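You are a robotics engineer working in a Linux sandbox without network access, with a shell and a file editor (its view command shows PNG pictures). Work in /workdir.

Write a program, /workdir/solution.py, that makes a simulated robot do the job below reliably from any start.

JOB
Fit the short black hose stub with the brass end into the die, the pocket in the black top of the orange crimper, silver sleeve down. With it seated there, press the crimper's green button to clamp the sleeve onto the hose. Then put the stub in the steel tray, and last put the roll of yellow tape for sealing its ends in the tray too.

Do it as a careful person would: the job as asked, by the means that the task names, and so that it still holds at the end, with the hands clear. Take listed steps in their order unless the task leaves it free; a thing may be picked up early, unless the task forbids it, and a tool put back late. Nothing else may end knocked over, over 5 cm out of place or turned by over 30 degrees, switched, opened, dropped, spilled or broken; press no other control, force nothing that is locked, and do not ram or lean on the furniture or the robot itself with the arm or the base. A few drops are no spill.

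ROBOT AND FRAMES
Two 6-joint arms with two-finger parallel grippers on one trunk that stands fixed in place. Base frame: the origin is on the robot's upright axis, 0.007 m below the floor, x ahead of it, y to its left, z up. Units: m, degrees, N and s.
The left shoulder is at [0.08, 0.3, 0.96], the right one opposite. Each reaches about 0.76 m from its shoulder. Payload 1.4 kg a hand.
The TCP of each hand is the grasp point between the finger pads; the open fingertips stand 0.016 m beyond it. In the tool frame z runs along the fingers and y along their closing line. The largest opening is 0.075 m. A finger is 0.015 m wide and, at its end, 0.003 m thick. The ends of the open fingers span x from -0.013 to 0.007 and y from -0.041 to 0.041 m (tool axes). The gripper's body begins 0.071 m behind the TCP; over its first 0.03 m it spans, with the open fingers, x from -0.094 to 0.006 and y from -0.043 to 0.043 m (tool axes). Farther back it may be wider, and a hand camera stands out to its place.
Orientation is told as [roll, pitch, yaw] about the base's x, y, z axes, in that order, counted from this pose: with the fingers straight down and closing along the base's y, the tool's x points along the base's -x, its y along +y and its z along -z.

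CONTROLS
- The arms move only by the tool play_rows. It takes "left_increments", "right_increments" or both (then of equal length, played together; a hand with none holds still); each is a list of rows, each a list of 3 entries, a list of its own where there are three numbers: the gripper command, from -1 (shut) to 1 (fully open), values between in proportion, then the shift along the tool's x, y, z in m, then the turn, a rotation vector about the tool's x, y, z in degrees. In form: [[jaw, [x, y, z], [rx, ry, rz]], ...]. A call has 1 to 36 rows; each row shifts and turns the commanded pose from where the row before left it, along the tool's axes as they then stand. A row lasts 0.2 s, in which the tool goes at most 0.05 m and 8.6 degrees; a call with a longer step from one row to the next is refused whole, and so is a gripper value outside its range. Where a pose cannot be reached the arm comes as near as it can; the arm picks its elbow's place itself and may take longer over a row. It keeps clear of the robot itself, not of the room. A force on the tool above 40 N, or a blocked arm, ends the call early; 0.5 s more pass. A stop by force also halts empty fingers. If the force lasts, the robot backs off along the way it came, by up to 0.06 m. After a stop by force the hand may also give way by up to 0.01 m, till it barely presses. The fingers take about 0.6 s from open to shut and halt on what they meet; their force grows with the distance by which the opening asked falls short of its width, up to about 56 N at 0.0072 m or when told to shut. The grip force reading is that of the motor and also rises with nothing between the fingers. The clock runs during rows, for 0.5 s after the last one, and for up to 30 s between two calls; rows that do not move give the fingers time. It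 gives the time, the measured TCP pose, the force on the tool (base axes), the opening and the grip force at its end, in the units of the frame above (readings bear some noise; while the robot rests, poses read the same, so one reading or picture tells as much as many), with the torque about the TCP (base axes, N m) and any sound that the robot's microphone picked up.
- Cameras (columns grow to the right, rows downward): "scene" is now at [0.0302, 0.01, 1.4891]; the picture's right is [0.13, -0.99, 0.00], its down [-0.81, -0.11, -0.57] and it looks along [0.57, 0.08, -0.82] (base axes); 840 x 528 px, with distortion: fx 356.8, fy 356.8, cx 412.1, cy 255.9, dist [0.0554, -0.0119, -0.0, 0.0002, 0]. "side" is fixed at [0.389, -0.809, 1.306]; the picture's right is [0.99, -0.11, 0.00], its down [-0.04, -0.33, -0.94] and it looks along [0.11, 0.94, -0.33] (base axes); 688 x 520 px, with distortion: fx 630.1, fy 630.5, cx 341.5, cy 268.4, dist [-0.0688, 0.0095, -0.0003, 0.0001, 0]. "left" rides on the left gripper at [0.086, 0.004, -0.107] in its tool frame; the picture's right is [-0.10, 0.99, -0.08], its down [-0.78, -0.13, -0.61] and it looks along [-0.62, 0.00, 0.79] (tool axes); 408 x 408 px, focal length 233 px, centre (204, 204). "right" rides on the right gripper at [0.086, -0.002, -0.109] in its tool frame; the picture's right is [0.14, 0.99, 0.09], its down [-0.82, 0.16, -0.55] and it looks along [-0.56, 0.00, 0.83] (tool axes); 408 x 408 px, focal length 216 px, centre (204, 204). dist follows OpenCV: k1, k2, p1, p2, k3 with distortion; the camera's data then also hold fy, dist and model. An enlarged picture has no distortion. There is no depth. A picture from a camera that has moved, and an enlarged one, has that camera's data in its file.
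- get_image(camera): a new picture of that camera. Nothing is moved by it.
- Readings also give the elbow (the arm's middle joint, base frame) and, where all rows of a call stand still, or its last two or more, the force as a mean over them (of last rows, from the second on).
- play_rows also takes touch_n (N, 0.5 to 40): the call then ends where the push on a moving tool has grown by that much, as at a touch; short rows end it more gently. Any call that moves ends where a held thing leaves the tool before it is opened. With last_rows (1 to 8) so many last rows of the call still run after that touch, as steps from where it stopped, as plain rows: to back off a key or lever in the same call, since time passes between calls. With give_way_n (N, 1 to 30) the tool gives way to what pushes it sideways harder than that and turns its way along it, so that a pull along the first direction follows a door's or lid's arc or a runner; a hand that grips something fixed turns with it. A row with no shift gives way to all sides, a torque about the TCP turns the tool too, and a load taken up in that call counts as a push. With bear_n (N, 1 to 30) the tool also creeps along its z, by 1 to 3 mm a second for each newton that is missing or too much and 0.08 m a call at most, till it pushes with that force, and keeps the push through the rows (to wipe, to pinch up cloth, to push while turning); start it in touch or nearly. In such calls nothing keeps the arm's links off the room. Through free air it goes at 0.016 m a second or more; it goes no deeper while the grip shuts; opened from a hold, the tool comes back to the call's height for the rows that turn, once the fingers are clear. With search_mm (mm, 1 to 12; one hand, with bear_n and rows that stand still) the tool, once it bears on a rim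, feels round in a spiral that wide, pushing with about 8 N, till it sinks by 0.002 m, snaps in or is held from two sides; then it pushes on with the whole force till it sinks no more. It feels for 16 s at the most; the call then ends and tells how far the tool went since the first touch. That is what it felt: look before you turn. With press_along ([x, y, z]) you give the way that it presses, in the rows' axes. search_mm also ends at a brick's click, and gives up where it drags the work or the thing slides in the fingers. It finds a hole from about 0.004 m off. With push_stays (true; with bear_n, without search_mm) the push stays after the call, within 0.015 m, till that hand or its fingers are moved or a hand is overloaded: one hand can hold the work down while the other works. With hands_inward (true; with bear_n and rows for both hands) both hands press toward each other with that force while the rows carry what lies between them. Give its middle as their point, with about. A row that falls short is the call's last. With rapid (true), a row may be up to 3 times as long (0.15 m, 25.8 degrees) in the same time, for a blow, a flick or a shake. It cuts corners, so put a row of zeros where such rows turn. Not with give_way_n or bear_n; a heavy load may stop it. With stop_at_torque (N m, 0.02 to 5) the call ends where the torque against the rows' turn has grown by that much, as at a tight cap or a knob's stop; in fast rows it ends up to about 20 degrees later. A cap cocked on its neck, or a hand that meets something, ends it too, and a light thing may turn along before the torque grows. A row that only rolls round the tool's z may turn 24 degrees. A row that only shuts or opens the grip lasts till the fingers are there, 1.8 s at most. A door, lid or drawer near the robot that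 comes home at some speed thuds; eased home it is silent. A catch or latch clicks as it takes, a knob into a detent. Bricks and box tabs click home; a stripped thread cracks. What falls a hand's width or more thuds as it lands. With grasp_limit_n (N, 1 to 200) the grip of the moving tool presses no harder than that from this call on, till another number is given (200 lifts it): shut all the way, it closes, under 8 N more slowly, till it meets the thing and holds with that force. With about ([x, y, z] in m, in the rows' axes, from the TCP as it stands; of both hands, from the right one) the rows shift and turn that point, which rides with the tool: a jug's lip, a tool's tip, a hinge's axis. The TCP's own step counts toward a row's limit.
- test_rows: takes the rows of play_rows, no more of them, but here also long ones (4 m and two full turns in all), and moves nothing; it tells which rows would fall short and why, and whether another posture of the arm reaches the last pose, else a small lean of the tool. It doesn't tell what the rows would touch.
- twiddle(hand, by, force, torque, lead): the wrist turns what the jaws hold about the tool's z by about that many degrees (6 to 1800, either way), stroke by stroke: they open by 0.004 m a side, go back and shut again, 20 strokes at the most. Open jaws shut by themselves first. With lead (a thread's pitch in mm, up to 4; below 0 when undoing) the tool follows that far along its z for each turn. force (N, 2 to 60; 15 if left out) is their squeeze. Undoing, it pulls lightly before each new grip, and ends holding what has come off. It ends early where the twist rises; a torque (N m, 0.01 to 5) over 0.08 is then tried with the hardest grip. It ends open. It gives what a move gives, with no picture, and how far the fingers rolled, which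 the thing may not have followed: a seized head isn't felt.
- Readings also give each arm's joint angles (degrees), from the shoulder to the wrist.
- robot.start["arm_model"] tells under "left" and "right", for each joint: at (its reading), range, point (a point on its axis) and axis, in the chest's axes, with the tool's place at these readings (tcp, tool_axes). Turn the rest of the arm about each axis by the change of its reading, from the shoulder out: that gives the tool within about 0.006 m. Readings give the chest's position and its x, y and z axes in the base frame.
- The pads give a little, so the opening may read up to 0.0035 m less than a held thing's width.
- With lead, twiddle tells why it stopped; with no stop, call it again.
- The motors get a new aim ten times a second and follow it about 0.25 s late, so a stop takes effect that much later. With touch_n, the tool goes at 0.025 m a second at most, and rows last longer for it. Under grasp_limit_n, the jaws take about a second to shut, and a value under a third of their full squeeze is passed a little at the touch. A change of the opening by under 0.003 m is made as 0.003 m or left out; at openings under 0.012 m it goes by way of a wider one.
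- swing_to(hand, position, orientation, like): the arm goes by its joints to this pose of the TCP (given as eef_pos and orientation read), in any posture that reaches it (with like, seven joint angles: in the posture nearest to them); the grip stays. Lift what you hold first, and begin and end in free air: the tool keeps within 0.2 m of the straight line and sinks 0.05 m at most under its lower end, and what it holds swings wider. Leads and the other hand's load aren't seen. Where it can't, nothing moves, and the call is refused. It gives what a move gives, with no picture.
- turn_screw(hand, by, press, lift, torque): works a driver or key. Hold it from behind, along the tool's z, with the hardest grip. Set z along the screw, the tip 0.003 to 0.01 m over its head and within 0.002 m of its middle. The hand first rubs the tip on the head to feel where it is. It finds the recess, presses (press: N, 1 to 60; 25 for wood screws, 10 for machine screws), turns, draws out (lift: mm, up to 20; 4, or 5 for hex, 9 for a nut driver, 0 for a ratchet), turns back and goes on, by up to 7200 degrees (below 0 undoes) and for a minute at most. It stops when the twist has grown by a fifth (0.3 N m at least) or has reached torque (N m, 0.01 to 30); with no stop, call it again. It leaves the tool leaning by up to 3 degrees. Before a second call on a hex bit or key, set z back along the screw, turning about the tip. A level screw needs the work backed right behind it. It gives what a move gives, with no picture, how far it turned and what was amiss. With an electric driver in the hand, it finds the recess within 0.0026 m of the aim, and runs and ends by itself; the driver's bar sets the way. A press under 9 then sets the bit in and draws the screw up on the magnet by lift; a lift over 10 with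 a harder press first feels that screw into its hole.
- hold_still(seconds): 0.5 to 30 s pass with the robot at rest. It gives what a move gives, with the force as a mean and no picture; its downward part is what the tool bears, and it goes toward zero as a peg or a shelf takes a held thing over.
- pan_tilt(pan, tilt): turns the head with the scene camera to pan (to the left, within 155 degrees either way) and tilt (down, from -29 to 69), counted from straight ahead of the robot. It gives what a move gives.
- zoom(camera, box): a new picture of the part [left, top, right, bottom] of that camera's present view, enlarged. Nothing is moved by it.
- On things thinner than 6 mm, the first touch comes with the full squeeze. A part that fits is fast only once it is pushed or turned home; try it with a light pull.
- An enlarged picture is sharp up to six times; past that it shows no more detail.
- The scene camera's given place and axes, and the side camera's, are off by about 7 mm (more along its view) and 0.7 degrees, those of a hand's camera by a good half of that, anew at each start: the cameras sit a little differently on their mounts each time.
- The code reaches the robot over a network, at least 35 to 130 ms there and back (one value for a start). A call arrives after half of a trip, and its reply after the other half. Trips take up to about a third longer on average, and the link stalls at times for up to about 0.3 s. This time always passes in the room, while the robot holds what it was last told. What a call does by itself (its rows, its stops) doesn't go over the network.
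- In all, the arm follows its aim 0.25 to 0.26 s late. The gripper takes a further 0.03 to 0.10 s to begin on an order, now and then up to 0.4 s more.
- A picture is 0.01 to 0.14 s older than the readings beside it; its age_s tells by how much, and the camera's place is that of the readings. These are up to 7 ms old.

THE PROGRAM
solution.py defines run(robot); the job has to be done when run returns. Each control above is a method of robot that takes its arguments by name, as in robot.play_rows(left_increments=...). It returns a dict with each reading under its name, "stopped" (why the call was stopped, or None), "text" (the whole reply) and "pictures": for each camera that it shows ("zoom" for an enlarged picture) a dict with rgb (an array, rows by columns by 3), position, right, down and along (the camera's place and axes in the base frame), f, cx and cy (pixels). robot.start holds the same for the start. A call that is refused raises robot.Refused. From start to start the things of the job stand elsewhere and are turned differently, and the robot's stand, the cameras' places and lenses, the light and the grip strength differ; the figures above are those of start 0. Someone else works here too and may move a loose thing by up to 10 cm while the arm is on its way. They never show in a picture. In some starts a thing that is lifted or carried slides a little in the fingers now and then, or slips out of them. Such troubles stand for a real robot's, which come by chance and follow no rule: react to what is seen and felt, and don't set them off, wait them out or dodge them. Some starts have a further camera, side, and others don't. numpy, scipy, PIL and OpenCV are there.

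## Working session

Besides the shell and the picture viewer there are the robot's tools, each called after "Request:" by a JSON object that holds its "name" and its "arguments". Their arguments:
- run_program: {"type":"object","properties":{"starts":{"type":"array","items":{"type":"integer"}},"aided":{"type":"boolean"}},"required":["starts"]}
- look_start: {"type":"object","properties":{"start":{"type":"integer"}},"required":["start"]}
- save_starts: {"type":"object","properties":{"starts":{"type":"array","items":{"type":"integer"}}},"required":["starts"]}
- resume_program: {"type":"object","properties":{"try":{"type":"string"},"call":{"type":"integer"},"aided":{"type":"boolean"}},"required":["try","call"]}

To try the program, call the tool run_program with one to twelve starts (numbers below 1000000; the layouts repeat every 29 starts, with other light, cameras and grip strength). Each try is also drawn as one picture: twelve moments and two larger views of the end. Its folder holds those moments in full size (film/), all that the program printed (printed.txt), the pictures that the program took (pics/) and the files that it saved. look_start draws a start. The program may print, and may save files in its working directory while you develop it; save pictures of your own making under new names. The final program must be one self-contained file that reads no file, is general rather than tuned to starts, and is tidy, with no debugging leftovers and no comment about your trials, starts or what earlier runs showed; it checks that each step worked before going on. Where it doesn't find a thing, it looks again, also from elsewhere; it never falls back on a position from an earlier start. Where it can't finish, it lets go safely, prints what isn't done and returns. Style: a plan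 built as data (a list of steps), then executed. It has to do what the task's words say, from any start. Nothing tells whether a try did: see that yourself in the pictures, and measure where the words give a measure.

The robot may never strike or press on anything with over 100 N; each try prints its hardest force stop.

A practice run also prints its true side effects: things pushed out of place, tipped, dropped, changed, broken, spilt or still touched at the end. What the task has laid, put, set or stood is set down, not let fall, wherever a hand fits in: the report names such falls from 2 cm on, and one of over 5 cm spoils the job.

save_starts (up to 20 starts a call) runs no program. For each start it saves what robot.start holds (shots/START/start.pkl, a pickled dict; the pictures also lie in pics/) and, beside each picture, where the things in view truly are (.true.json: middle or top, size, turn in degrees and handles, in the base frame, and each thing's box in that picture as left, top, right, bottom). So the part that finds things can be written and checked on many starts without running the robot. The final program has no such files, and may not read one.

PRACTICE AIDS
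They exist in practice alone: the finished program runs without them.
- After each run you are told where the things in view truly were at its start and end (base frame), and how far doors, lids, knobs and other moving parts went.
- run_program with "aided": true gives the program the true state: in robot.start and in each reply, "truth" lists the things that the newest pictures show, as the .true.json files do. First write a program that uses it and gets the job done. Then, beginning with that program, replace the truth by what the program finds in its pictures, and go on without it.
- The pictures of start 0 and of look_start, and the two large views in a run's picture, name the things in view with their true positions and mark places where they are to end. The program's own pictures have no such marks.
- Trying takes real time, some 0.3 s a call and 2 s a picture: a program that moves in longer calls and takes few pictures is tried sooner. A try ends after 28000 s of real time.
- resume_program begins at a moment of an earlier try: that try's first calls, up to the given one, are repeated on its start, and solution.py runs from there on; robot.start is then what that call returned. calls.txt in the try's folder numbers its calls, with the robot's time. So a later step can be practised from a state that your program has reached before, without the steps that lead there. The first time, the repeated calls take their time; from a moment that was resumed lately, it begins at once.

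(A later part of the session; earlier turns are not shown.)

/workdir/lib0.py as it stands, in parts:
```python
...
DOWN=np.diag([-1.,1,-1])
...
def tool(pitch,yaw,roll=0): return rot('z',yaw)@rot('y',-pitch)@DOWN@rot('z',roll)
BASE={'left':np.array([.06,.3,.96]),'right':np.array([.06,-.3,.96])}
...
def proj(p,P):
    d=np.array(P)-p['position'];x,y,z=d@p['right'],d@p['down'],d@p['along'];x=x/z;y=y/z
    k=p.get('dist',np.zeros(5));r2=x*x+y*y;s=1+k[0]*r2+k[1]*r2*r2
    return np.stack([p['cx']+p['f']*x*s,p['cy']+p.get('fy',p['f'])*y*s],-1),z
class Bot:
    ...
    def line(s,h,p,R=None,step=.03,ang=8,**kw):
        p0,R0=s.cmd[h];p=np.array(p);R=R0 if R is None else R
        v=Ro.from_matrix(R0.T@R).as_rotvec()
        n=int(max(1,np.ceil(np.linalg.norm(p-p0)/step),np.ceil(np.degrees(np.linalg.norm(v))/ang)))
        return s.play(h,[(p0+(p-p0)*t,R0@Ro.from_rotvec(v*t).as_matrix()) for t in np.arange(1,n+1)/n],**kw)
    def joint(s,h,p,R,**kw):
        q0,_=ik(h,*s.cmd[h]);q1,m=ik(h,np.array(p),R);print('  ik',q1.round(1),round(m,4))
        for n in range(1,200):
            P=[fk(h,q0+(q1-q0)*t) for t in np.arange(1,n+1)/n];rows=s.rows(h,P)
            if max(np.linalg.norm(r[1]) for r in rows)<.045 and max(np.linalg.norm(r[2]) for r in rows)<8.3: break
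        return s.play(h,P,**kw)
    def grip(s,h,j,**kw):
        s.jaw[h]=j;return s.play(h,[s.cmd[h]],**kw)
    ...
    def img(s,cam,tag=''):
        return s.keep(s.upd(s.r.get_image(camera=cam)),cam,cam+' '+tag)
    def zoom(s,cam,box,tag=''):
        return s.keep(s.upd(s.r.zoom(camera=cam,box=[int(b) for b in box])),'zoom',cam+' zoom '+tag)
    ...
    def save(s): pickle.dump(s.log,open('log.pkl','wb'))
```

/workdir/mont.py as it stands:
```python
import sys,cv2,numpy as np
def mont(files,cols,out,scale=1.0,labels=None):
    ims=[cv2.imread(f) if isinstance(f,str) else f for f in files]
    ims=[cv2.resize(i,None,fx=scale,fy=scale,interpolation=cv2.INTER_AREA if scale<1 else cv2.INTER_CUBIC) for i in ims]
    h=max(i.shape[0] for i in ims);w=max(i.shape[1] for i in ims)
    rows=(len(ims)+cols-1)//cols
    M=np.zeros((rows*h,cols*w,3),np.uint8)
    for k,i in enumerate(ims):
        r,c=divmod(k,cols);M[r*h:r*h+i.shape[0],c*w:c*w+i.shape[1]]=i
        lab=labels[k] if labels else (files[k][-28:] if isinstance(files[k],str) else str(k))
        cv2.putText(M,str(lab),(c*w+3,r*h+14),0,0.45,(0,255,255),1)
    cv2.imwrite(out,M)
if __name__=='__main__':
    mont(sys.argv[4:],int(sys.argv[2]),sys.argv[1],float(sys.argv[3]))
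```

```bash
cd /workdir; mkdir -p src; cat > src/a_head.py <<'E'
"""Crimp the hose stub, then lay it and the roll of tape in the steel tray.

The bolted-down crimper is the common reference: every camera that sees it is
placed against it, which takes out the errors of the camera mounts and of the
arms' readings. Lengths are in metres, angles in degrees.
"""
import itertools

import cv2
import numpy as np
from scipy import ndimage
from scipy.optimize import least_squares
from scipy.spatial import ConvexHull
from scipy.spatial.transform import Rotation


class Trouble(Exception):
    """A step did not work."""


# ------------------------------------------------------------------ geometry

UP = np.array([0.0, 0.0, 1.0])
FINGERS_DOWN = np.diag([-1.0, 1.0, -1.0])


def norm(v):
    return np.linalg.norm(v, axis=-1)


def unit(v):
    v = np.asarray(v, float)
    return v / np.maximum(norm(v), 1e-12)[..., None]


def flat(v):
    return np.asarray(v) * [1.0, 1.0, 0.0]


def bearing(v):
    return np.degrees(np.arctan2(v[1], v[0]))


def rot(axis, degrees):
    c, s = np.cos(np.radians(degrees)), np.sin(np.radians(degrees))
    if axis == "x":
        return np.array([[1, 0, 0], [0, c, -s], [0, s, c]])
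    if axis == "y":
        return np.array([[c, 0, s], [0, 1, 0], [-s, 0, c]])
    return np.array([[c, -s, 0], [s, c, 0], [0, 0, 1]])


def turn(vector):
    return cv2.Rodrigues(np.radians(np.asarray(vector, float)))[0]


def turn_vector(matrix):
    return Rotation.from_matrix(matrix).as_rotvec(degrees=True)


def tool_axes(pitch, yaw):
    """Fingers raised by pitch from straight down toward yaw, closing level."""
    return rot("z", yaw) @ rot("y", -pitch) @ FINGERS_DOWN


class Pose:
    """A frame: origin p and axes R (as columns)."""

    def __init__(self, p, R):
        self.p, self.R = np.array(p, float), np.array(R, float)

    def out(self, local):
        return np.asarray(local) @ self.R.T + self.p

    def into(self, points):
        return (np.asarray(points) - self.p) @ self.R

    def shifted(self, by):
        return Pose(self.p + by, self.R)

    def inverse(self):
        return Pose(-self.p @ self.R, self.R.T)

    def __matmul__(self, other):
        return Pose(self.out(other.p), self.R @ other.R)

E
cat > src/b_view.py <<'E'

# ------------------------------------------------------------------ pictures

class View:
    """An undistorted picture with the pose of its camera."""

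    def __init__(self, picture):
        self.f = float(picture["f"])
        self.centre = np.array([picture["cx"], picture["cy"]], float) - 0.5
        rgb = np.ascontiguousarray(picture["rgb"], np.uint8)
        if "dist" in picture:
            ideal = np.array([[self.f, 0, self.centre[0]], [0, self.f, self.centre[1]], [0, 0, 1]])
            lens = ideal.copy()
            lens[1, 1] = picture.get("fy", self.f)
            rgb = cv2.undistort(rgb, lens, np.array(picture["dist"], float), None, ideal)
        self.rgb = rgb.astype(np.float32)
        self.size = np.array(rgb.shape[1::-1])
        u, _, vt = np.linalg.svd(np.column_stack([picture[k] for k in ("right", "down", "along")]))
        self.given = Pose(picture["position"], u @ vt)
        self.pose = self.given

    def depth(self, points):
        return self.pose.into(points)[..., 2]

    def pixels(self, points, pose=None):
        q = (pose or self.pose).into(points)
        return self.centre + self.f * q[..., :2] / np.maximum(q[..., 2:], 1e-3)

    def rays(self, pixels):
        xy = (np.asarray(pixels, float) - self.centre) / self.f
        return unit(np.concatenate([xy, np.ones_like(xy[..., :1])], -1)) @ self.pose.R.T

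    def at_height(self, pixels, z):
        rays = self.rays(pixels)
        return self.pose.p + rays * (z - self.pose.p[2]) / np.minimum(rays[..., 2:], -1e-3)

    def inside(self, pixels, margin=2):
        return np.all((pixels >= margin) & (pixels <= self.size - 1 - margin), -1)

    def grid(self, step):
        return np.stack(np.meshgrid(*(np.arange(0.0, n, step) for n in self.size)), -1)


def sample(image, pixels):
    """Bilinear values of a picture at pixels (..., 2)."""
    points = np.asarray(pixels, np.float32).reshape(-1, 2)
    padded = np.pad(points, ((0, -len(points) % 1024), (0, 0))).reshape(-1, 1024, 2)
    values = cv2.remap(image, padded, None, cv2.INTER_LINEAR, borderMode=cv2.BORDER_REPLICATE)
    values = values.reshape((-1,) + image.shape[2:])[:len(points)]
    return values.reshape(np.shape(pixels)[:-1] + image.shape[2:])


def blur(image, sigma):
    return cv2.GaussianBlur(image, (0, 0), sigma)


def peaks(response):
    """Sub-sample place (from the middle) and height of each row's maximum."""
    rows = np.arange(len(response))
    best = np.clip(response.argmax(1), 1, response.shape[1] - 2)
    a, b, c = (response[rows, best + k] for k in (-1, 0, 1))
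    fine = np.clip(0.5 * (a - c) / np.minimum(a - 2 * b + c, -1e-9), -1, 1)
    return best + fine - (response.shape[1] - 1) / 2, b


def falling_edges(image, pixels, normals, reach):
    """Offset and strength of the steepest fall of a picture along each normal."""
    steps = np.arange(-reach - 1, reach + 2.0)
    profile = sample(image, pixels[:, None] + normals[:, None] * steps[:, None])
    return peaks((profile[:, :-2] - profile[:, 2:]) * (1 - 0.3 * (steps[1:-1] / reach) ** 2))


def robust_fit(misses, start, spread, scale):
    """Parameters that make the misses small, outliers aside, under a prior round zero."""
    x, spread = np.array(start, float), np.asarray(spread, float)
    for _ in range(6):
        miss = misses(x)
        slope = np.column_stack([misses(x + d) - miss for d in np.diag(spread * 1e-3)]) / 1e-3
        weight = 1 / (scale ** 2 + miss ** 2) * min(1.0, 40 / len(miss))
        normal = slope.T @ (slope * weight[:, None]) + np.eye(len(x))
        x = x - spread * np.linalg.solve(normal, slope.T @ (weight * miss) + x / spread)
    return x


def blobs(mask, least):
    """Pixel lists of a mask's connected parts, the largest first."""
    count, labels, stats, _ = cv2.connectedComponentsWithStats(mask.astype(np.uint8))
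    order = sorted(range(1, count), key=lambda i: -stats[i, cv2.CC_STAT_AREA])
    return [np.argwhere(labels == i)[:, ::-1].astype(float)
            for i in order[:30] if stats[i, cv2.CC_STAT_AREA] >= least]

E
cat > src/c_crimper.py <<'E'

# ------------------------------------------------------------------- crimper
# Its frame: origin on the bench under the die, x into its front face, z up.

DIE_FLOOR = 0.060
DIE_RIM = 0.095
BUTTON_FACE = np.array([-0.105, -0.100, 0.036])


class Solid:
    """A convex part of the crimper."""

    def __init__(self, corners, orange):
        self.corners, self.orange = np.array(corners), orange
        self.faces = np.unique(ConvexHull(self.corners).equations.round(7), axis=0)

    def hit(self, eye, rays):
        """Distance along each ray to the part, infinite where it misses."""
        rate = rays @ self.faces[:, :3].T + 1e-12
        cut = -(self.faces[:, :3] @ eye + self.faces[:, 3]) / rate
        near = np.where(rate < 0, cut, 0).max(-1)
        return np.where(near < np.where(rate > 0, cut, np.inf).min(-1), near, np.inf)


def box(low, high, bevel):
    middle, half = (np.array(high) + low) / 2, (np.array(high) - low) / 2
    return [middle + np.array(signs) * (half - bevel * (1 - keep))
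            for signs in itertools.product((-1, 1), repeat=3) for keep in np.eye(3)]


def drum(ends, height, radius):
    angles = np.linspace(0, 2 * np.pi, 24, endpoint=False)
    return [[radius * np.cos(a), y, height + radius * np.sin(a)] for a in angles for y in ends]


CRIMPER = [
    Solid(box([-0.085, -0.190, 0.004], [0.085, 0.190, 0.060], 0.005), True),
    Solid(box([-0.045, -0.190, 0.058], [0.045, -0.087, 0.080], 0.002), True),
    Solid(drum([-0.190, -0.087], 0.100, 0.045), True),
    Solid(box([-0.050, -0.085, 0.058], [0.050, 0.117, 0.095], 0.002), False),
    Solid(box([-0.0855, -0.010, 0.015], [-0.080, 0.150, 0.042], 0.0), False),
]


def first_hit(eye, rays):
    """Index of the crimper part that each ray meets (-1: none), and its distance."""
    hits = np.array([part.hit(eye, rays) for part in CRIMPER])
    return np.where(np.isfinite(hits.min(0)), hits.argmin(0), -1), hits.min(0)


def parts_at(view, crimper, pixels):
    return first_hit(crimper.into(view.pose.p), view.rays(pixels) @ crimper.R)[0]


def is_orange(parts):
    return np.array([part.orange for part in CRIMPER] + [False])[parts]


def orange_of(view):
    """How much each pixel is the crimper's paint, from 0 to 1."""
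    r, g, b = cv2.split(blur(view.rgb, 0.8))
    chroma = np.clip(np.minimum(r - b, 2.2 * (r - g)), 0, None)
    paint = (chroma > 0.6 * r) & (chroma > 50)
    level = np.percentile(chroma[paint], 60) if paint.sum() > 50 else 150.0
    return np.clip((chroma / level - 0.25) / 0.55, 0, 1).astype(np.float32)


def crimper_outline(view, crimper):
    """Points on the visible borders of the paint, with picture normals that leave it."""
    points, normals, owners = [], [], []
    for index, part in enumerate(CRIMPER):
        corners = crimper.out(part.corners)
        corners = corners[view.depth(corners) > 0.01]
        if len(corners) < 4:
            continue
        ring = corners[cv2.convexHull(view.pixels(corners).astype(np.float32), returnPoints=False)[:, 0]]
        for a, b in zip(ring, np.roll(ring, -1, 0)):
            count = int(norm(b - a) / 0.005)
            along = unit(view.pixels(b) - view.pixels(a))
            points += [a + (b - a) * (k + 0.5) / count for k in range(count)]
            normals += [[along[1], -along[0]]] * count
            owners += [index] * count
    points, normals = np.reshape(points, (-1, 3)), np.reshape(normals, (-1, 2))
    pixels = view.pixels(points)
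    inner, outer = (parts_at(view, crimper, pixels + side * normals) for side in (-1.0, 2.5))
    keep = (inner == owners) & (is_orange(inner) != is_orange(outer)) & view.inside(pixels, 4)
    return points[keep], (normals * np.where(is_orange(inner), 1, -1)[:, None])[keep]


def align_to_crimper(view, crimper, shift=0.012, angle=4.0):
    """Correct view.pose by the crimper's outline; gives the share of the outline that fits."""
    orange, start = orange_of(view), view.pose
    step = int(view.size[0] // 100)
    drawn = is_orange(parts_at(view, crimper, view.grid(step))).astype(np.float32)
    if drawn.sum() < 50:
        return 0.0
    pad = int(view.f * np.radians(2.2 * angle) / step) + 2
    seen = np.pad(orange[::step, ::step] - 0.4, pad)
    best = cv2.minMaxLoc(cv2.matchTemplate(seen, drawn - 0.7 * blur(drawn, 3), cv2.TM_CCORR))[3]
    middle = view.grid(step)[drawn > 0].mean(0)
    swing = np.cross(view.rays(middle + (np.array(best) - pad) * step), view.rays(middle))

    def moved(x):
        return Pose(start.p + x[:3], turn(x[3:]) @ start.R)

    x = np.r_[0, 0, 0, np.degrees(swing)]
    for reach in (24, 16, 10, 6, 4, 3):
        view.pose = moved(x)
        points, normals = crimper_outline(view, crimper)
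        if len(points) < 40:
            break
        pixels = view.pixels(points)
        offset, strength = falling_edges(orange, pixels, normals, reach)
        found = strength > 0.15
        if found.sum() < 30:
            break
        goal = pixels + normals * offset[:, None]

        def misses(x):
            return ((view.pixels(points, moved(x)) - goal) * normals).sum(1)[found]

        x = robust_fit(misses, x, [shift] * 3 + [angle] * 3, reach / 6)
    else:
        view.pose = moved(x)
        return (np.abs(misses(x)) < 1.3).sum() / len(points)
    view.pose = start
    return 0.0


def guess_crimper(view, bench):
    """Rough pose of the crimper from its green button and the paint round it, or None."""
    orange = orange_of(view)
    r, g, b = cv2.split(blur(view.rgb, 0.8))
    best, best_score = None, 0.3
    for blob in blobs(g - np.maximum(r, b) > 0.25 * g + 6, 8):
        middle = blob.mean(0)
        ring = middle + 0.028 * view.f * np.array([[-1, 0], [1, 0], [-0.7, -0.7], [0, -1], [0.7, -0.7]])
        if sample(orange, ring).mean() < 0.4:
            continue
        face = view.at_height(middle, bench + BUTTON_FACE[2])
        for yaw in range(-40, 41, 4):
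            pose = Pose(face - rot("z", yaw) @ BUTTON_FACE, rot("z", yaw))
            points, normals = crimper_outline(view, pose)
            if len(points) < 100:
                continue
            pixels = view.pixels(points)
            score = (sample(orange, pixels - 4 * normals) - sample(orange, pixels + 4 * normals)).mean()
            if score > best_score:
                best, best_score = pose, score
    return best

E
cat > dev.py <<'E'
import glob,pickle,json,sys,time
for _f in sorted(glob.glob('/workdir/src/*.py')): exec(compile(open(_f).read(),_f,'exec'))
from mont import mont
np.set_printoptions(precision=4,suppress=True,linewidth=170)
def load(f):
    p={k:(np.array(v) if isinstance(v,list) else v) for k,v in json.load(open(f+'.json')).items()};p['rgb']=cv2.imread(f+'.png')[...,::-1].copy();return p
def truth(s):
    T={}
    for f in glob.glob(f'shots/{s%29}/pics/*.true.json'):
        for x in json.load(open(f))['things']: T[x['name']]=x
    return T
def true_crimper(s):
    T=truth(s);b=T['crimp button'];y=bearing(b['axis'])
    if 'crimper jaw' in T: y=(y+bearing(np.array(T['crimper jaw']['centre'])-b['centre'])-bearing([.0995,.0653]))/2
    R=rot('z',y);return Pose(np.array(b['centre'])+R@[.0995,.0997,-.036],R)
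def logs(r): return pickle.load(open(sorted(glob.glob(f'runs/{r:03d}_*/log.pkl'))[-1],'rb'))
def bgr(v): return np.ascontiguousarray(v.rgb[...,::-1].astype(np.uint8))
def dots(im,px,c=(0,255,0),r=1):
    for p in np.reshape(px,(-1,2)):
        if np.all(np.abs(p)<5000): cv2.circle(im,(int(round(p[0]*8)),int(round(p[1]*8))),int(r*8),c,-1,cv2.LINE_AA,3)
    return im
E
cat > t1.py <<'E'
from dev import *
ims=[]
for s in list(range(19))+[29,31,60,89,39,68,40,42]:
    v=View(load(f'shots/{s}/pics/000_scene'));t=time.time();g=guess_crimper(v,.88);C=true_crimper(s)
    if g is None: print(s,None);continue
    q=align_to_crimper(v,C,.012,1.5)
    print(s,((g.p-C.p)*1e3).round(),round(bearing(g.R[:,0])-bearing(C.R[:,0]),1),round(q,2),((v.pose.p-v.given.p)*1e3).round(),turn_vector(v.pose.R@v.given.R.T).round(1),round(time.time()-t,2))
L=logs(4)
for p,s in [(load('runs/002_start11/pics/004_zoom'),11),(L[3]['pic'],2),(L[4]['pic'],2),(L[5]['pic'],2)]:
    v=View(p);C=true_crimper(s);q=align_to_crimper(v,C);print(q,v.pose.p-v.given.p,turn_vector(v.pose.R@v.given.R.T))
    ims.append(dots(bgr(v),v.pixels(crimper_outline(v,C)[0])))
mont(ims,2,'v/a.png')
E
python3 t1.py
```

```text
0 [-7.  1. -7.] 0.8 0.62 [5. 0. 2.] [ 0.3 -1.  -0.3] 0.15
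1 [13. -5. -9.] 2.2 0.66 [10.  5. -7.] [ 0.  -0.1 -0.3] 0.14
2 [-13.  12.   2.] 1.7 0.6 [4. 4. 1.] [-0.6 -0.4 -0.3] 0.13
3 [-2. 10.  8.] 0.5 0.62 [ 1. -4. -1.] [ 0.3 -0.4 -0.5] 0.13
4 [-1.  4. 10.] -1.7 0.67 [-0.  1.  1.] [-0.6 -0.1  0.2] 0.12
5 [11.  7. -5.] 3.2 0.68 [-2.  6.  2.] [-0.6  0.  -0.3] 0.13
6 [-3.  6.  6.] -0.6 0.69 [-0.  4.  3.] [-0.1 -0.4 -0.6] 0.13
7 None
8 [ 1. 13. 10.] 1.4 0.62 [-5. -4.  3.] [-0.1 -0.  -0.2] 0.12
9 [ 9. -9.  1.] 2.4 0.69 [ 3.  4. -3.] [0.2 0.2 0.4] 0.13
10 [ 26. -13.  -8.] 1.4 0.63 [11.  4. -4.] [-0.4  0.8  0. ] 0.13
11 [ 4. 14. -1.] 0.1 0.69 [ 2. -2.  1.] [-0.9 -0.2 -0.3] 0.14
12 [10.  3. -8.] 1.5 0.66 [ 9.  4. -8.] [-0.8 -0.1 -0.3] 0.13
13 [12.  2.  7.] 1.7 0.65 [-1. -1. -3.] [-0.4  0.5  0.5] 0.14
14 [-7. -1. -2.] 2.6 0.61 [10.  2. -5.] [ 0.  -0.5  0.1] 0.13
15 [1. 2. 2.] 0.4 0.67 [ 6.  1. -2.] [-0.1 -0.2 -0.2] 0.14
16 [ 8. -8.  0.] -1.2 0.68 [ 4.  8. -1.] [-0.6  0.   0.2] 0.13
17 [ 1.  6. -9.] 3.2 0.68 [-0. -1.  2.] [ 0.  -0.7 -0.2] 0.14
18 [14. -0. -8.] 0.6 0.76 [-11.   4.   8.] [ 0.  -0.3 -0.3] 0.13
29 [ 3. -0. -7.] 0.8 0.69 [-1.  1.  3.] [ 0.2 -0.7 -0.2] 0.13
31 [-4. 11.  2.] 1.7 0.6 [ 4. -4. -6.] [-0.  -0.5 -0.2] 0.13
60 [-11.  11.   2.] 1.7 0.6 [1. 0. 2.] [ 0.1 -0.6 -0.3] 0.14
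89 [-7.  8.  2.] 1.7 0.62 [0. 2. 3.] [ 0.3 -0.5 -0.5] 0.13
39 [-1. -3. -8.] 1.4 0.63 [12. -1. -4.] [-0.6 -0.2  0.6] 0.13
68 [ 7. -7. -8.] 5.4 0.68 [ 11.   6. -10.] [-0.4  0.1  0.3] 0.14
40 [-2.  1. -1.] 4.1 0.67 [ 13.   1. -14.] [ 0.3 -0.5 -0.4] 0.13
42 [-27.  -8.   7.] -2.3 0.73 [ 19.  -3. -13.] [-0.4 -1.1  1.4] 0.13
0.46060606060606063 [-0.0066 -0.007  -0.006 ] [-0.4434 -0.5695 -0.1114]
0.43703703703703706 [ 0.0037  0.0031 -0.0122] [ 0.1611 -0.9042 -1.0208]
0.7653429602888087 [-0.0109  0.0071 -0.0108] [-4.902   3.0576  0.4783]
0.6862745098039216 [ 0.0044  0.0355 -0.0256] [0.2714 0.6367 0.2037]
```

View /workdir/v/a.png

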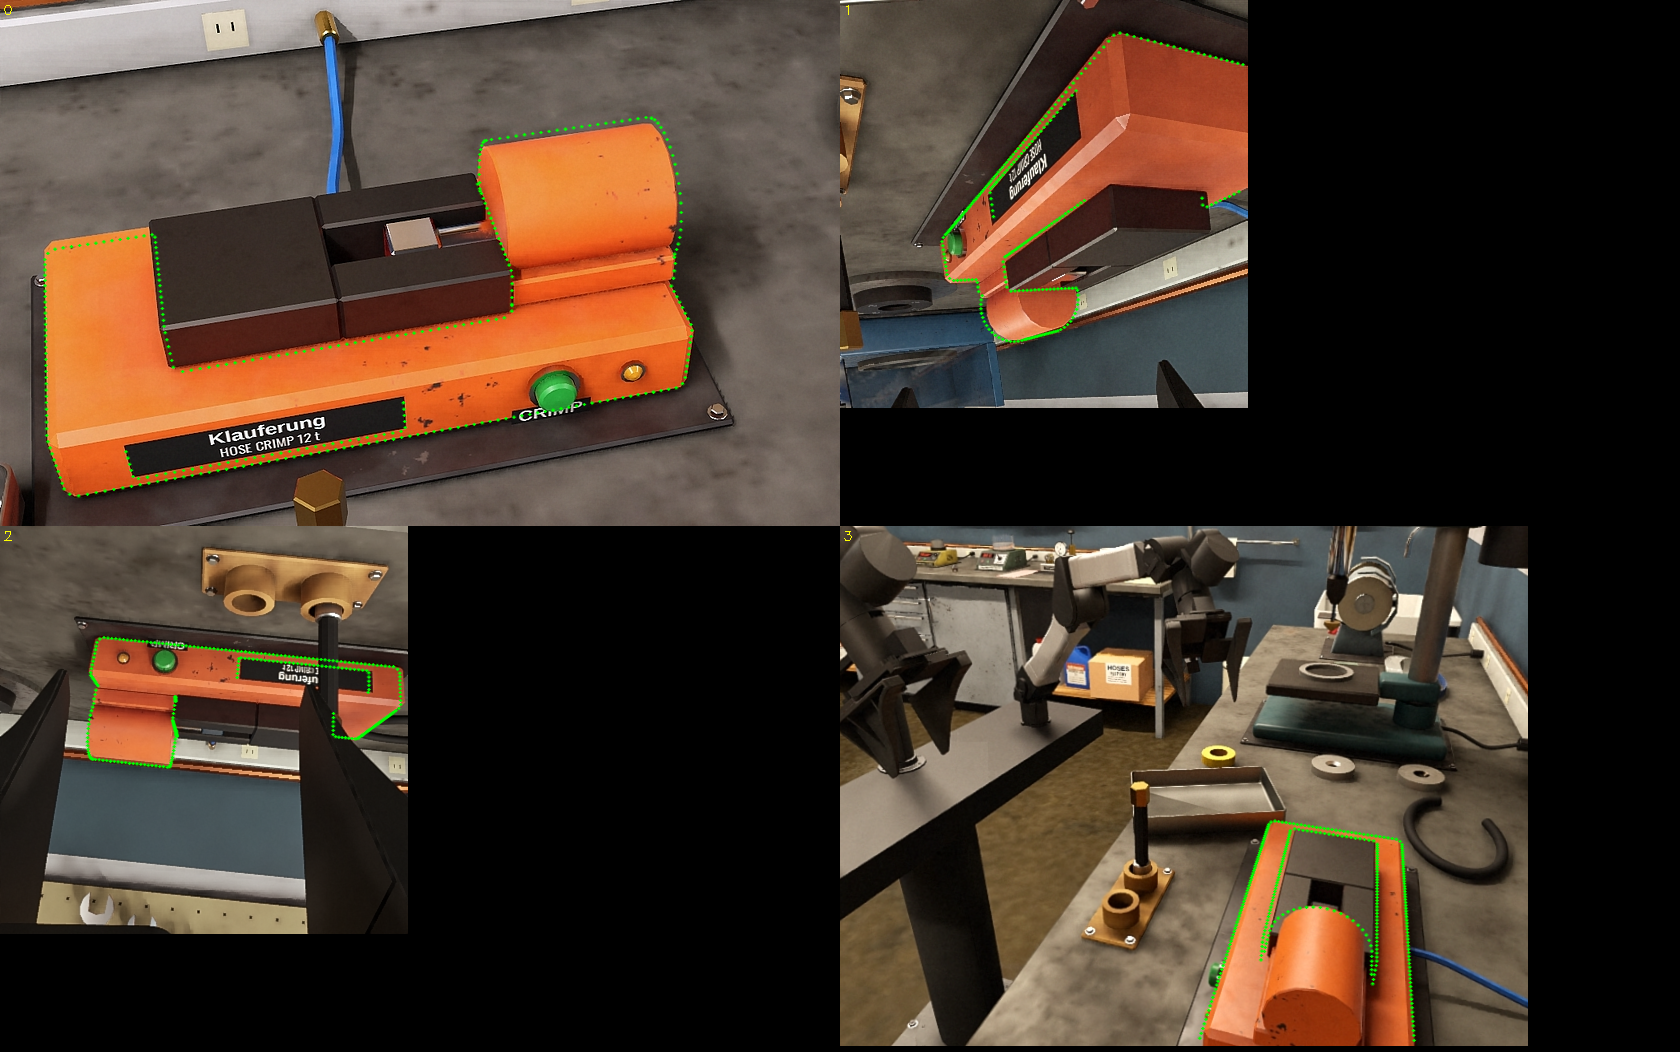

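```bash
cd /workdir; cat >> lib0.py <<'E'
    def zoomon(s,cam,pts,margin=.12,tag=''):
        p=dict(s.r.start['pictures'][cam])
        if cam in BASE:
            st=s.r.start;p0=np.array(st[cam+'_eef_pos']);R0=Ro.from_euler('xyz',st[cam+'_orientation'],degrees=True).as_matrix()@DOWN
            p1,R1=s.pose(cam);M=R1@R0.T
            p['position']=p1+M@(p['position']-p0)
            for k in('right','down','along'):p[k]=M@p[k]
        elif cam=='scene': p=s.sc
        u,_=proj(p,np.array(pts));H,W=p['rgb'].shape[:2];m=margin*p['f']
        return s.zoom(cam,np.clip(np.r_[u.min(0)-m,u.max(0)+m],0,[W,H,W,H]),tag)
    def crimper(s):
        b=s.T['crimp button'];y=np.degrees(np.arctan2(b['axis'][1],b['axis'][0]));R=rot('z',y)
        return np.array(b['centre'])+R@[.0995,.0997,-.036],R
E
cat > e2.py <<'E'
def run(robot):
    b=Bot(robot);h='right';b.show=lambda h:None
    try:
        b.joint(h,[.3,-.38,1.1],tool(40,-20));b.joint('left',[.3,.35,1.1],tool(40,10))
        robot.pan_tilt(pan=8,tilt=48);b.sc=b.img('scene');O,C=b.crimper()
        W=lambda p:O+np.array(p)@C.T
        body=W([[x,y,z] for x in(-.085,.085) for y in(-.19,.19) for z in(0,.06)]+[[0,-.19,.145],[0,-.087,.145]])
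        b.zoomon('scene',body,.03,'crimper')
        st=np.array(b.T['hydraulic hose stub']['centre'])
        b.zoomon('scene',[st+[0,0,.075],st-[0,0,.075]],.05,'stub')
        if 'side' in robot.start['pictures']:
            try: b.zoomon('side',body,.03,'crimper')
            except robot.Refused: pass
        def fing(h,tag):
            p,R=b.pose(h);b.zoomon(h,[p+R@[.007,y,z] for y in(-.045,.045) for z in(.016,-.03)],.08,tag)
        for p,R in [(W([-.27,.25,.24]),tool(35,-35,20)),(W([-.2,.2,.24]),tool(50,-50,10))]:
            b.joint('left',p,R);b.zoomon('left',body,.1,'crimper')
        b.joint('left',[.4,.2,1.15],tool(80,-10));fing('left','fingers');b.grip('left',0);fing('left','fingers');b.grip('left',1)
        for p,R in [(W([-.33,-.1,.22]),tool(35,0,0)),(W([-.25,-.1,.22]),tool(45,20,0)),(W([-.22,-.1,.24]),tool(60,10,80)),(W([-.25,-.12,.2]),tool(60,0,0)),(W([-.19,-.12,.09]),tool(45,0,0))]:
            b.joint(h,p,R);b.zoomon(h,body,.1,'crimper')
        b.joint(h,[.4,-.3,1.15],tool(80,0));fing(h,'fingers');b.grip(h,0);fing(h,'fingers');b.grip(h,1)
        d=st-BASE[h];yaw=np.degrees(np.arctan2(d[1],d[0]));R=tool(90,yaw)
        b.joint(h,st+[0,0,.1]-R[:,2]*.07,R);b.line(h,st+[0,0,.03]-R[:,2]*.05,R)
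        b.zoomon(h,[st+[0,0,.075],st-[0,0,.05]],.2,'stub');b.img(h,'stub');b.zoomon('scene',[st+[0,0,.075],st-[0,0,.075]],.1,'stub')
    finally: b.save()
E
cat lib0.py e2.py > solution.py
```

```text
(no output)
```

Request:
{"name": "run_program", "arguments": {"starts": [1,2,3,7,10,13], "aided": true}}

```text
start 1: the program ran to its end; ended at 30 s after 36 calls; force stops 0; side effects: none; picture: runs/005_start1/film.png
truly, at the start (base frame, m): hydraulic hose stub middle [0.462, -0.014, 0.97], turned -87.0 degrees; crimp button middle [0.616, -0.15, 0.925], slid to -0.0 (shut 0.0, open 0.004); parts tray middle [0.448, 0.183, 0.906], turned -109.0 degrees; electrical tape roll middle [0.484, 0.388, 0.898], turned -62.0 degrees; wheel spacer middle [0.618, 0.459, 0.897], turned 145.0 degrees; rusty brake rotor middle [0.602, -0.51, 0.907], turned 93.0 degrees
truly, at the end (base frame, m): hydraulic hose stub middle [0.462, -0.014, 0.97], turned -87.0 degrees; crimp button middle [0.616, -0.15, 0.925], slid to -0.0 (shut 0.0, open 0.004); parts tray middle [0.448, 0.183, 0.906], turned -109.0 degrees; electrical tape roll middle [0.484, 0.388, 0.898], turned -62.0 degrees; crimper jaw middle [0.708, -0.075, 0.968], slid to 0.0 (shut 0.0, open 0.018); wheel spacer middle [0.618, 0.459, 0.897], turned 145.0 degrees
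truly, parts that move: crimp button slides from 0 (shut) to 4 (open) mm: -0 at the start, -0 to -0 on the way, -0 at the end; drill chuck turns from 0 (shut) to 360 (open) degrees: 0 at the start, 0 to 0 on the way, 0 at the end; crimper jaw slides from 0 (shut) to 18 (open) mm: 0 at the start, 0 to 0 on the way, 0 at the end
  ik [-17.8 -25.3 102.3  63.1  -1.4   1.7] 0.1464
  ik [ 12.5 -26.8 103.   63.8  -1.6   1.9] 0.1487
  ik [-18.2   6.3  66.9  72.9  -9.5  33.9] 0.0546
  ik [-14.3  14.8  63.8  57.3 -26.6  34.8] 0.0485
  ik [-21.4 -32.  124.    8.2  11.2  -2. ] 0.2208
  ik [ 25.3   1.9  76.2  69.5 -14.2  21.2] 0.0747
  ik [17.9  7.2 76.2 51.7  1.5 -1.5] 0.0746
  ik [ 13.   -4.5 100.8  23.7  -2.6  81.5] 0.1418
  ik [ 21.8  -5.5 103.2  24.2 -18.8  11.3] 0.1494
  ik [ 17.6  17.4  93.4  25.6 -12.3  12.6] 0.1197
  ik [  0.  -35.7 125.5  10.1   0.    0. ] 0.2265
  ik [ 35.4 -14.9 142.3 -37.4   0.   -0. ] 0.292

start 2: the program ran to its end; ended at 32 s after 36 calls; force stops 0; side effects: none; picture: runs/005_start2/film.png
truly, at the start (base frame, m): hydraulic hose stub middle [0.58, -0.174, 0.959], turned -86.0 degrees; crimp button middle [0.736, -0.315, 0.914], slid to -0.0 (shut 0.0, open 0.004); parts tray middle [0.579, 0.058, 0.895], turned -151.0 degrees; electrical tape roll middle [0.54, 0.239, 0.887], turned 54.0 degrees; wheel spacer middle [0.751, 0.287, 0.886], turned 134.0 degrees; crimper jaw middle [0.828, -0.239, 0.957], slid to 0.0 (shut 0.0, open 0.018); drill chuck middle [0.686, 0.485, 1.169], turned to 0.0 degrees (shut 0.0, open 360.0)
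truly, at the end (base frame, m): hydraulic hose stub middle [0.58, -0.174, 0.959], turned -86.0 degrees; crimp button middle [0.736, -0.315, 0.914], slid to -0.0 (shut 0.0, open 0.004); parts tray middle [0.579, 0.058, 0.895], turned -151.0 degrees; electrical tape roll middle [0.54, 0.239, 0.887], turned 54.0 degrees; crimper jaw middle [0.828, -0.239, 0.957], slid to 0.0 (shut 0.0, open 0.018); drill chuck middle [0.686, 0.485, 1.169], turned to 0.0 degrees (shut 0.0, open 360.0); drill press switch middle [0.624, 0.478, 1.348], turned to -0.0 degrees (shut 0.0, open 90.0); drill quill middle [0.686, 0.485, 1.293], slid to -0.0 (shut 0.0, open 0.085); wheel spacer middle [0.751, 0.287, 0.886], turned 134.0 degrees
truly, parts that move: crimp button slides from 0 (shut) to 4 (open) mm: -0 at the start, -0 to -0 on the way, -0 at the end; crimper jaw slides from 0 (shut) to 18 (open) mm: 0 at the start, 0 to 0 on the way, 0 at the end; drill chuck turns from 0 (shut) to 360 (open) degrees: 0 at the start, 0 to 0 on the way, 0 at the end; drill press switch turns from 0 (shut) to 90 (open) degrees: -0 at the start, -0 to -0 on the way, -0 at the end; drill quill slides from 0 (shut) to 85 (open) mm: -0 at the start, -0 to -0 on the way, -0 at the end
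  ik [-17.8 -25.3 102.3  63.1  -1.4   1.7] 0.1464
  ik [ 12.5 -26.8 103.   63.8  -1.6   1.9] 0.1487
  ik [-32.8  48.2  13.8  83.   -1.3  21.8] -0.0521
  ik [-28.5  53.1  13.8  65.2 -16.3  24.2] -0.0631
  ik [-21.4 -32.  124.    8.2  11.2  -2. ] 0.2208
  ik [-6.  23.3 52.7 69.2  3.4 -4.9] 0.0295
  ik [ -7.9  40.5  29.1  68.9  19.3 -20.5] 0.0046
  ik [-12.7  23.5  70.   28.5  19.5  68.2] 0.0608
  ik [-7.3 16.5 82.  21.7  6.3 -3.6] 0.0888
  ik [-5.1 43.  57.2 35.   3.6 -3.6] 0.0366
  ik [  0.  -35.7 125.5  10.1   0.    0. ] 0.2265
  ik [ 13.6  -3.7 136.  -42.3  -0.    0. ] 0.2665

start 3: the program ran to its end; ended at 31 s after 36 calls; force stops 0; side effects: none; picture: runs/005_start3/film.png
truly, at the start (base frame, m): hydraulic hose stub middle [0.491, -0.063, 0.953], turned -87.0 degrees; crimp button middle [0.638, -0.21, 0.908], slid to -0.0 (shut 0.0, open 0.004); parts tray middle [0.465, 0.121, 0.89], turned -72.0 degrees; electrical tape roll middle [0.431, 0.418, 0.882], turned -45.0 degrees; crimper jaw middle [0.733, -0.139, 0.951], slid to 0.0 (shut 0.0, open 0.018); rusty brake rotor middle [0.647, -0.626, 0.89], turned 111.0 degrees; wheel spacer middle [0.725, 0.333, 0.88], turned 133.0 degrees
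truly, at the end (base frame, m): hydraulic hose stub middle [0.491, -0.063, 0.953], turned -87.0 degrees; crimp button middle [0.638, -0.21, 0.908], slid to -0.0 (shut 0.0, open 0.004); parts tray middle [0.465, 0.121, 0.89], turned -72.0 degrees; electrical tape roll middle [0.431, 0.418, 0.882], turned -45.0 degrees; crimper jaw middle [0.733, -0.139, 0.951], slid to 0.0 (shut 0.0, open 0.018); wheel spacer middle [0.725, 0.333, 0.88], turned 133.0 degrees
truly, parts that move: crimp button slides from 0 (shut) to 4 (open) mm: -0 at the start, -0 to -0 on the way, -0 at the end; crimper jaw slides from 0 (shut) to 18 (open) mm: 0 at the start, 0 to 0 on the way, 0 at the end; drill chuck turns from 0 (shut) to 360 (open) degrees: 0 at the start, 0 to 0 on the way, 0 at the end; drill press switch turns from 0 (shut) to 90 (open) degrees: 0 at the start, 0 to 0 on the way, 0 at the end; drill quill slides from 0 (shut) to 85 (open) mm: -0 at the start, -0 to -0 on the way, -0 at the end
  ik [-17.8 -25.3 102.3  63.1  -1.4   1.7] 0.1464
  ik [ 12.5 -26.8 103.   63.8  -1.6   1.9] 0.1487
  ik [-24.3  16.7  58.6  70.1  -6.1  28.8] 0.039
  ik [-20.5  25.5  53.6  54.8 -22.2  30. ] 0.0309
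  ik [-21.4 -32.  124.    8.2  11.2  -2. ] 0.2208
  ik [14.7  0.3 82.3 63.2 -8.4 12.2] 0.0897
  ik [ 8.4  8.  79.1 48.5  8.2 -8.3] 0.0817
  ik [  2.7  -1.8 102.1  19.9   6.3  76.3] 0.1459
  ik [ 11.2  -5.  107.   18.5  -9.7   5.6] 0.1615
  ik [ 9.1 19.3 94.9 21.2 -6.4  6.4] 0.1239
  ik [  0.  -35.7 125.5  10.1   0.    0. ] 0.2265
  ik [ 28.8 -13.2 145.4 -42.2   0.   -0. ] 0.3044

start 7: the program ran to its end; ended at 31 s after 36 calls; force stops 0; side effects: none; picture: runs/005_start7/film.png
truly, at the start (base frame, m): hydraulic hose stub middle [0.437, -0.139, 0.967], turned -103.0 degrees; crimper die top [0.668, -0.226, 0.946], turned -97.0 degrees; crimp button middle [0.557, -0.313, 0.922], slid to -0.0 (shut 0.0, open 0.004); parts tray middle [0.457, 0.066, 0.904], turned 67.0 degrees; electrical tape roll middle [0.512, 0.28, 0.896], turned 134.0 degrees; crimper jaw middle [0.664, -0.26, 0.965], slid to 0.0 (shut 0.0, open 0.018); rusty brake rotor middle [0.458, -0.63, 0.904], turned 43.0 degrees; wheel spacer middle [0.726, 0.204, 0.894], turned 122.0 degrees
truly, at the end (base frame, m): hydraulic hose stub middle [0.437, -0.139, 0.967], turned -103.0 degrees; crimper die top [0.668, -0.226, 0.946], turned -97.0 degrees; crimp button middle [0.557, -0.313, 0.922], slid to -0.0 (shut 0.0, open 0.004); parts tray middle [0.457, 0.066, 0.904], turned 67.0 degrees; electrical tape roll middle [0.512, 0.28, 0.896], turned 134.0 degrees; crimper jaw middle [0.664, -0.26, 0.965], slid to 0.0 (shut 0.0, open 0.018); drill chuck middle [0.693, 0.476, 1.178], turned to 0.0 degrees (shut 0.0, open 360.0); wheel spacer middle [0.726, 0.204, 0.894], turned 122.0 degrees; drill press switch middle [0.631, 0.484, 1.356], turned to 0.0 degrees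 (shut 0.0, open 90.0); drill quill middle [0.693, 0.476, 1.302], slid to -0.0 (shut 0.0, open 0.085)
truly, parts that move: crimp button slides from 0 (shut) to 4 (open) mm: -0 at the start, -0 to -0 on the way, -0 at the end; crimper jaw slides from 0 (shut) to 18 (open) mm: 0 at the start, 0 to 0 on the way, 0 at the end; drill chuck turns from 0 (shut) to 360 (open) degrees: 0 at the start, 0 to 0 on the way, 0 at the end; drill press switch turns from 0 (shut) to 90 (open) degrees: 0 at the start, 0 to 0 on the way, 0 at the end; drill quill slides from 0 (shut) to 85 (open) mm: -0 at the start, -0 to -0 on the way, -0 at the end
  ik [-17.8 -25.3 102.3  63.1  -1.4   1.7] 0.1464
  ik [ 12.5 -26.8 103.   63.8  -1.6   1.9] 0.1487
  ik [-35.6  26.2  41.1  77.7   0.3  19.5] 0.0146
  ik [-32.6  32.1  40.3  58.9 -13.3  21.4] 0.0138
  ik [-21.4 -32.  124.    8.2  11.2  -2. ] 0.2208
  ik [  4.  -17.   93.5  68.6  -2.3   3.2] 0.1199
  ik [ -5.3  -8.4  91.6  54.6  17.6 -18.5] 0.1146
  ik [-14.9 -16.6 110.7  28.4  21.4  66.9] 0.1738
  ik [ -3.9 -24.3 118.1  26.3   3.3  -1.9] 0.1995
  ik [ -4.   -0.2 114.7  20.6   2.8  -2.8] 0.1876
  ik [  0.  -35.7 125.5  10.1   0.    0. ] 0.2265
  ik [ 23.1 -39.2 155.2 -26.   -0.    0. ] 0.3455

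start 10: the program ran to its end; ended at 33 s after 36 calls; force stops 0; side effects: none; picture: runs/005_start10/film.png
truly, at the start (base frame, m): hydraulic hose stub middle [0.549, -0.117, 0.969], turned -84.0 degrees; crimp button middle [0.672, -0.28, 0.924], slid to -0.0 (shut 0.0, open 0.004); parts tray middle [0.56, 0.088, 0.905], turned -82.0 degrees; electrical tape roll middle [0.672, 0.335, 0.897], turned 131.0 degrees; crimper jaw middle [0.777, -0.225, 0.967], slid to 0.0 (shut 0.0, open 0.018); rusty brake rotor middle [0.629, -0.659, 0.906], turned 33.0 degrees
truly, at the end (base frame, m): hydraulic hose stub middle [0.549, -0.117, 0.969], turned -84.0 degrees; crimp button middle [0.672, -0.28, 0.924], slid to -0.0 (shut 0.0, open 0.004); parts tray middle [0.56, 0.088, 0.905], turned -82.0 degrees; electrical tape roll middle [0.672, 0.335, 0.897], turned 131.0 degrees; crimper jaw middle [0.777, -0.225, 0.967], slid to 0.0 (shut 0.0, open 0.018)
truly, parts that move: crimp button slides from 0 (shut) to 4 (open) mm: -0 at the start, -0 to -0 on the way, -0 at the end; crimper jaw slides from 0 (shut) to 18 (open) mm: 0 at the start, 0 to 0 on the way, 0 at the end
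  ik [-17.8 -25.3 102.3  63.1  -1.4   1.7] 0.1464
  ik [ 12.5 -26.8 103.   63.8  -1.6   1.9] 0.1487
  ik [-25.   45.5  13.8  86.2  -5.7  28.2] -0.0384
  ik [-23.2  50.6  13.8  68.9 -20.2  28. ] -0.0487
  ik [-21.4 -32.  124.    8.2  11.2  -2. ] 0.2208
  ik [ 7.1  7.8 70.5 67.  -4.1  5.8] 0.0619
  ik [  0.5  17.1  63.7  55.8  13.6 -14. ] 0.0482
  ik [-5.8  6.5 89.6 24.8 13.6 72. ] 0.109
  ik [ 2.2  0.7 98.  21.3 -1.9  1.1] 0.1332
  ik [ 1.  24.6 83.9 26.5 -0.7  0.7] 0.0937
  ik [  0.  -35.7 125.5  10.1   0.    0. ] 0.2265
  ik [ 20.5  -7.8 137.1 -39.3  -0.   -0. ] 0.2709

start 13: the program ran to its end; ended at 31 s after 36 calls; force stops 0; side effects: none; picture: runs/005_start13/film.png
truly, at the start (base frame, m): hydraulic hose stub middle [0.493, -0.034, 0.954], turned -78.0 degrees; crimper die top [0.739, -0.067, 0.933], turned -84.0 degrees; crimp button middle [0.65, -0.177, 0.909], slid to -0.0 (shut 0.0, open 0.004); parts tray middle [0.508, 0.185, 0.891], turned 94.0 degrees; electrical tape roll middle [0.456, 0.39, 0.883], turned 11.0 degrees; rusty brake rotor middle [0.608, -0.546, 0.891], turned 54.0 degrees; wheel spacer middle [0.702, 0.388, 0.881], turned 109.0 degrees; crimper jaw middle [0.742, -0.101, 0.952], slid to 0.0 (shut 0.0, open 0.018)
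truly, at the end (base frame, m): hydraulic hose stub middle [0.493, -0.034, 0.954], turned -78.0 degrees; crimp button middle [0.65, -0.177, 0.909], slid to -0.0 (shut 0.0, open 0.004); parts tray middle [0.508, 0.185, 0.891], turned 94.0 degrees; electrical tape roll middle [0.456, 0.39, 0.883], turned 11.0 degrees; crimper jaw middle [0.742, -0.101, 0.952], slid to 0.0 (shut 0.0, open 0.018); wheel spacer middle [0.702, 0.388, 0.881], turned 109.0 degrees
truly, parts that move: crimp button slides from 0 (shut) to 4 (open) mm: -0 at the start, -0 to -0 on the way, -0 at the end; crimper jaw slides from 0 (shut) to 18 (open) mm: 0 at the start, 0 to 0 on the way, 0 at the end; drill chuck turns from 0 (shut) to 360 (open) degrees: 0 at the start, 0 to 0 on the way, 0 at the end; drill press switch turns from 0 (shut) to 90 (open) degrees: 0 at the start, 0 to 0 on the way, 0 at the end
  ik [-17.8 -25.3 102.3  63.1  -1.4   1.7] 0.1464
  ik [ 12.5 -26.8 103.   63.8  -1.6   1.9] 0.1487
  ik [-21.2  13.5  62.6  69.8  -7.9  31.4] 0.0461
  ik [-17.1  22.7  57.2  55.1 -24.6  32.6] 0.0367
  ik [-21.4 -32.  124.    8.2  11.2  -2. ] 0.2208
  ik [ 17.9   4.6  77.5  64.2 -10.1  14.8] 0.0778
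  ik [12.  11.9 74.3 49.1  5.6 -5.7] 0.0703
  ik [ 7.1  1.4 98.7 19.9  2.5 78.6] 0.1354
  ik [ 15.   -0.8 102.7  19.  -13.    7.7] 0.1476
  ik [12.6 23.4 88.9 23.4 -8.9  9. ] 0.107
  ik [  0.  -35.7 125.5  10.1   0.    0. ] 0.2265
  ik [ 31.6  -9.3 142.1 -42.8   0.   -0. ] 0.2911
```

```bash
ls /workdir/runs
```

```text
002_start11
004_start2
005_start1
005_start10
005_start13
005_start2
005_start3
005_start7
```

```bash
cd /workdir; cat > cal.py <<'E'
import dev
from dev import *
P0=dict(bx0=-.085,bx1=.085,by=.19,bz0=.0,bb=.006,sx=.045,sy0=-.19,sy1=-.087,sz=.08,cy0=-.19,cy1=-.087,cz=.097,cr=.043,cb=.002,kx=.05,ky0=-.085,ky1=.117,kz=.095,kb=.002,ly0=-.01,ly1=.15,lz0=.015,lz1=.042,cx=0.)
names=list(P0)
def model(x):
    p=type('o',(),dict(zip(names,x)))
    body=np.array(box([p.bx0,-.19,p.bz0],[p.bx1,.19,.06],p.bb))
    return [body,np.array(box([-p.sx,p.sy0,.058],[p.sx,p.sy1,p.sz],.002)),np.array(drum([p.cy0,p.cy1],p.cz,p.cr-p.cb)+drum([p.cy0+p.cb,p.cy1-p.cb],p.cz,p.cr))+[p.cx,0,0],np.array(box([-p.kx,p.ky0,.06],[p.kx,p.ky1,p.kz],p.kb)),np.array(box([p.bx0-.0005,p.ly0,p.lz0],[p.bx0+.0001,p.ly1,p.lz1],0))]
def setm(x): dev.CRIMPER[:]=[Solid(c,o) for c,o in zip(model(x),[True,True,True,False,False])]
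V=[]
for f in sorted(glob.glob('runs/005_*/log.pkl')):
    s=int(f.split('start')[1].split('/')[0])
    for e in pickle.load(open(f,'rb')):
        if 'crimper' in e['tag']: V.append((View(e['pic']),true_crimper(s),e['tag'],s))
x=np.array(list(P0.values()))
for it in range(5):
    setm(x);H=np.eye(len(x))/.003**2;g=np.zeros(len(x));Q=[]
    M=np.vstack(model(x));dM=np.array([(np.vstack(model(x+d))-M)/1e-5 for d in np.eye(len(x))*1e-5])
    for v,C,tag,s in V:
        v.pose=v.given;q=align_to_crimper(v,C);Q.append(q)
        if q<.3: continue
        pts,nr=crimper_outline(v,C);px=v.pixels(pts);off,st=falling_edges(orange_of(v),px,nr,7 if it<2 else 3)
        loc=C.into(pts);dP=np.zeros((len(x),len(pts),3));o=0
        best=np.full(len(pts),1.)
        for part in dev.CRIMPER:
            ok=np.nonzero(v.depth(C.out(part.corners))>.01)[0]
            ring=ok[cv2.convexHull(v.pixels(C.out(part.corners[ok])).astype(np.float32),returnPoints=False)[:,0]]+o;o+=len(part.corners)
            for a,b in zip(ring,np.roll(ring,-1)):
                d=M[b]-M[a];t=np.clip((loc-M[a])@d/(d@d+1e-15),0,1);e=norm(loc-M[a]-t[:,None]*d);m=e<best;best[m]=e[m]
                dP[:,m]=dM[:,a,None]*(1-t[m,None])+dM[:,b,None]*t[m,None]
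        J=np.column_stack([((v.pixels(C.out(loc+d*1e-5))-px)*nr).sum(1)/1e-5 for d in dP])
        K=np.column_stack([((v.pixels(pts,Pose(v.pose.p+d[:3],turn(d[3:]*60)@v.pose.R))-px)*nr).sum(1)/1e-5 for d in np.eye(6)*1e-5])
        w=(st>.15)/(1+(off/(2 if it<2 else .7))**2)
        A=np.linalg.inv(K.T@(K*w[:,None])+np.eye(6)/.03**2);B=J.T@(K*w[:,None])
        H+=J.T@(J*w[:,None])-B@A@B.T;g+=J.T@(w*off)-B@A@(K.T@(w*off))
    x=x+np.linalg.solve(H,g);print(np.round(np.percentile(Q,[0,10,50,90]),2))
print(dict(zip(names,(x*1e3).round(1).tolist())))
print([(t[2][:5],t[3],round(float(q),2)) for t,q in zip(V,Q) if q<.7])
E
python3 cal.py
```

```text
[0.49 0.52 0.72 0.79]
[0.6  0.71 0.87 0.92]
[0.65 0.8  0.9  0.95]
[0.65 0.8  0.9  0.95]
[0.65 0.82 0.9  0.95]
{'bx0': -90.6, 'bx1': 88.3, 'by': 190.0, 'bz0': 8.1, 'bb': 4.0, 'sx': 45.7, 'sy0': -190.9, 'sy1': -86.7, 'sz': 80.3, 'cy0': -191.0, 'cy1': -85.3, 'cz': 100.1, 'cr': 39.8, 'cb': 1.4, 'kx': 50.0, 'ky0': -85.4, 'ky1': 119.4, 'kz': 93.8, 'kb': 1.9, 'ly0': -9.5, 'ly1': 149.6, 'lz0': 20.0, 'lz1': 47.0, 'cx': -0.3}
[('side ', 7, 0.65), ('right', 7, 0.67)]
```

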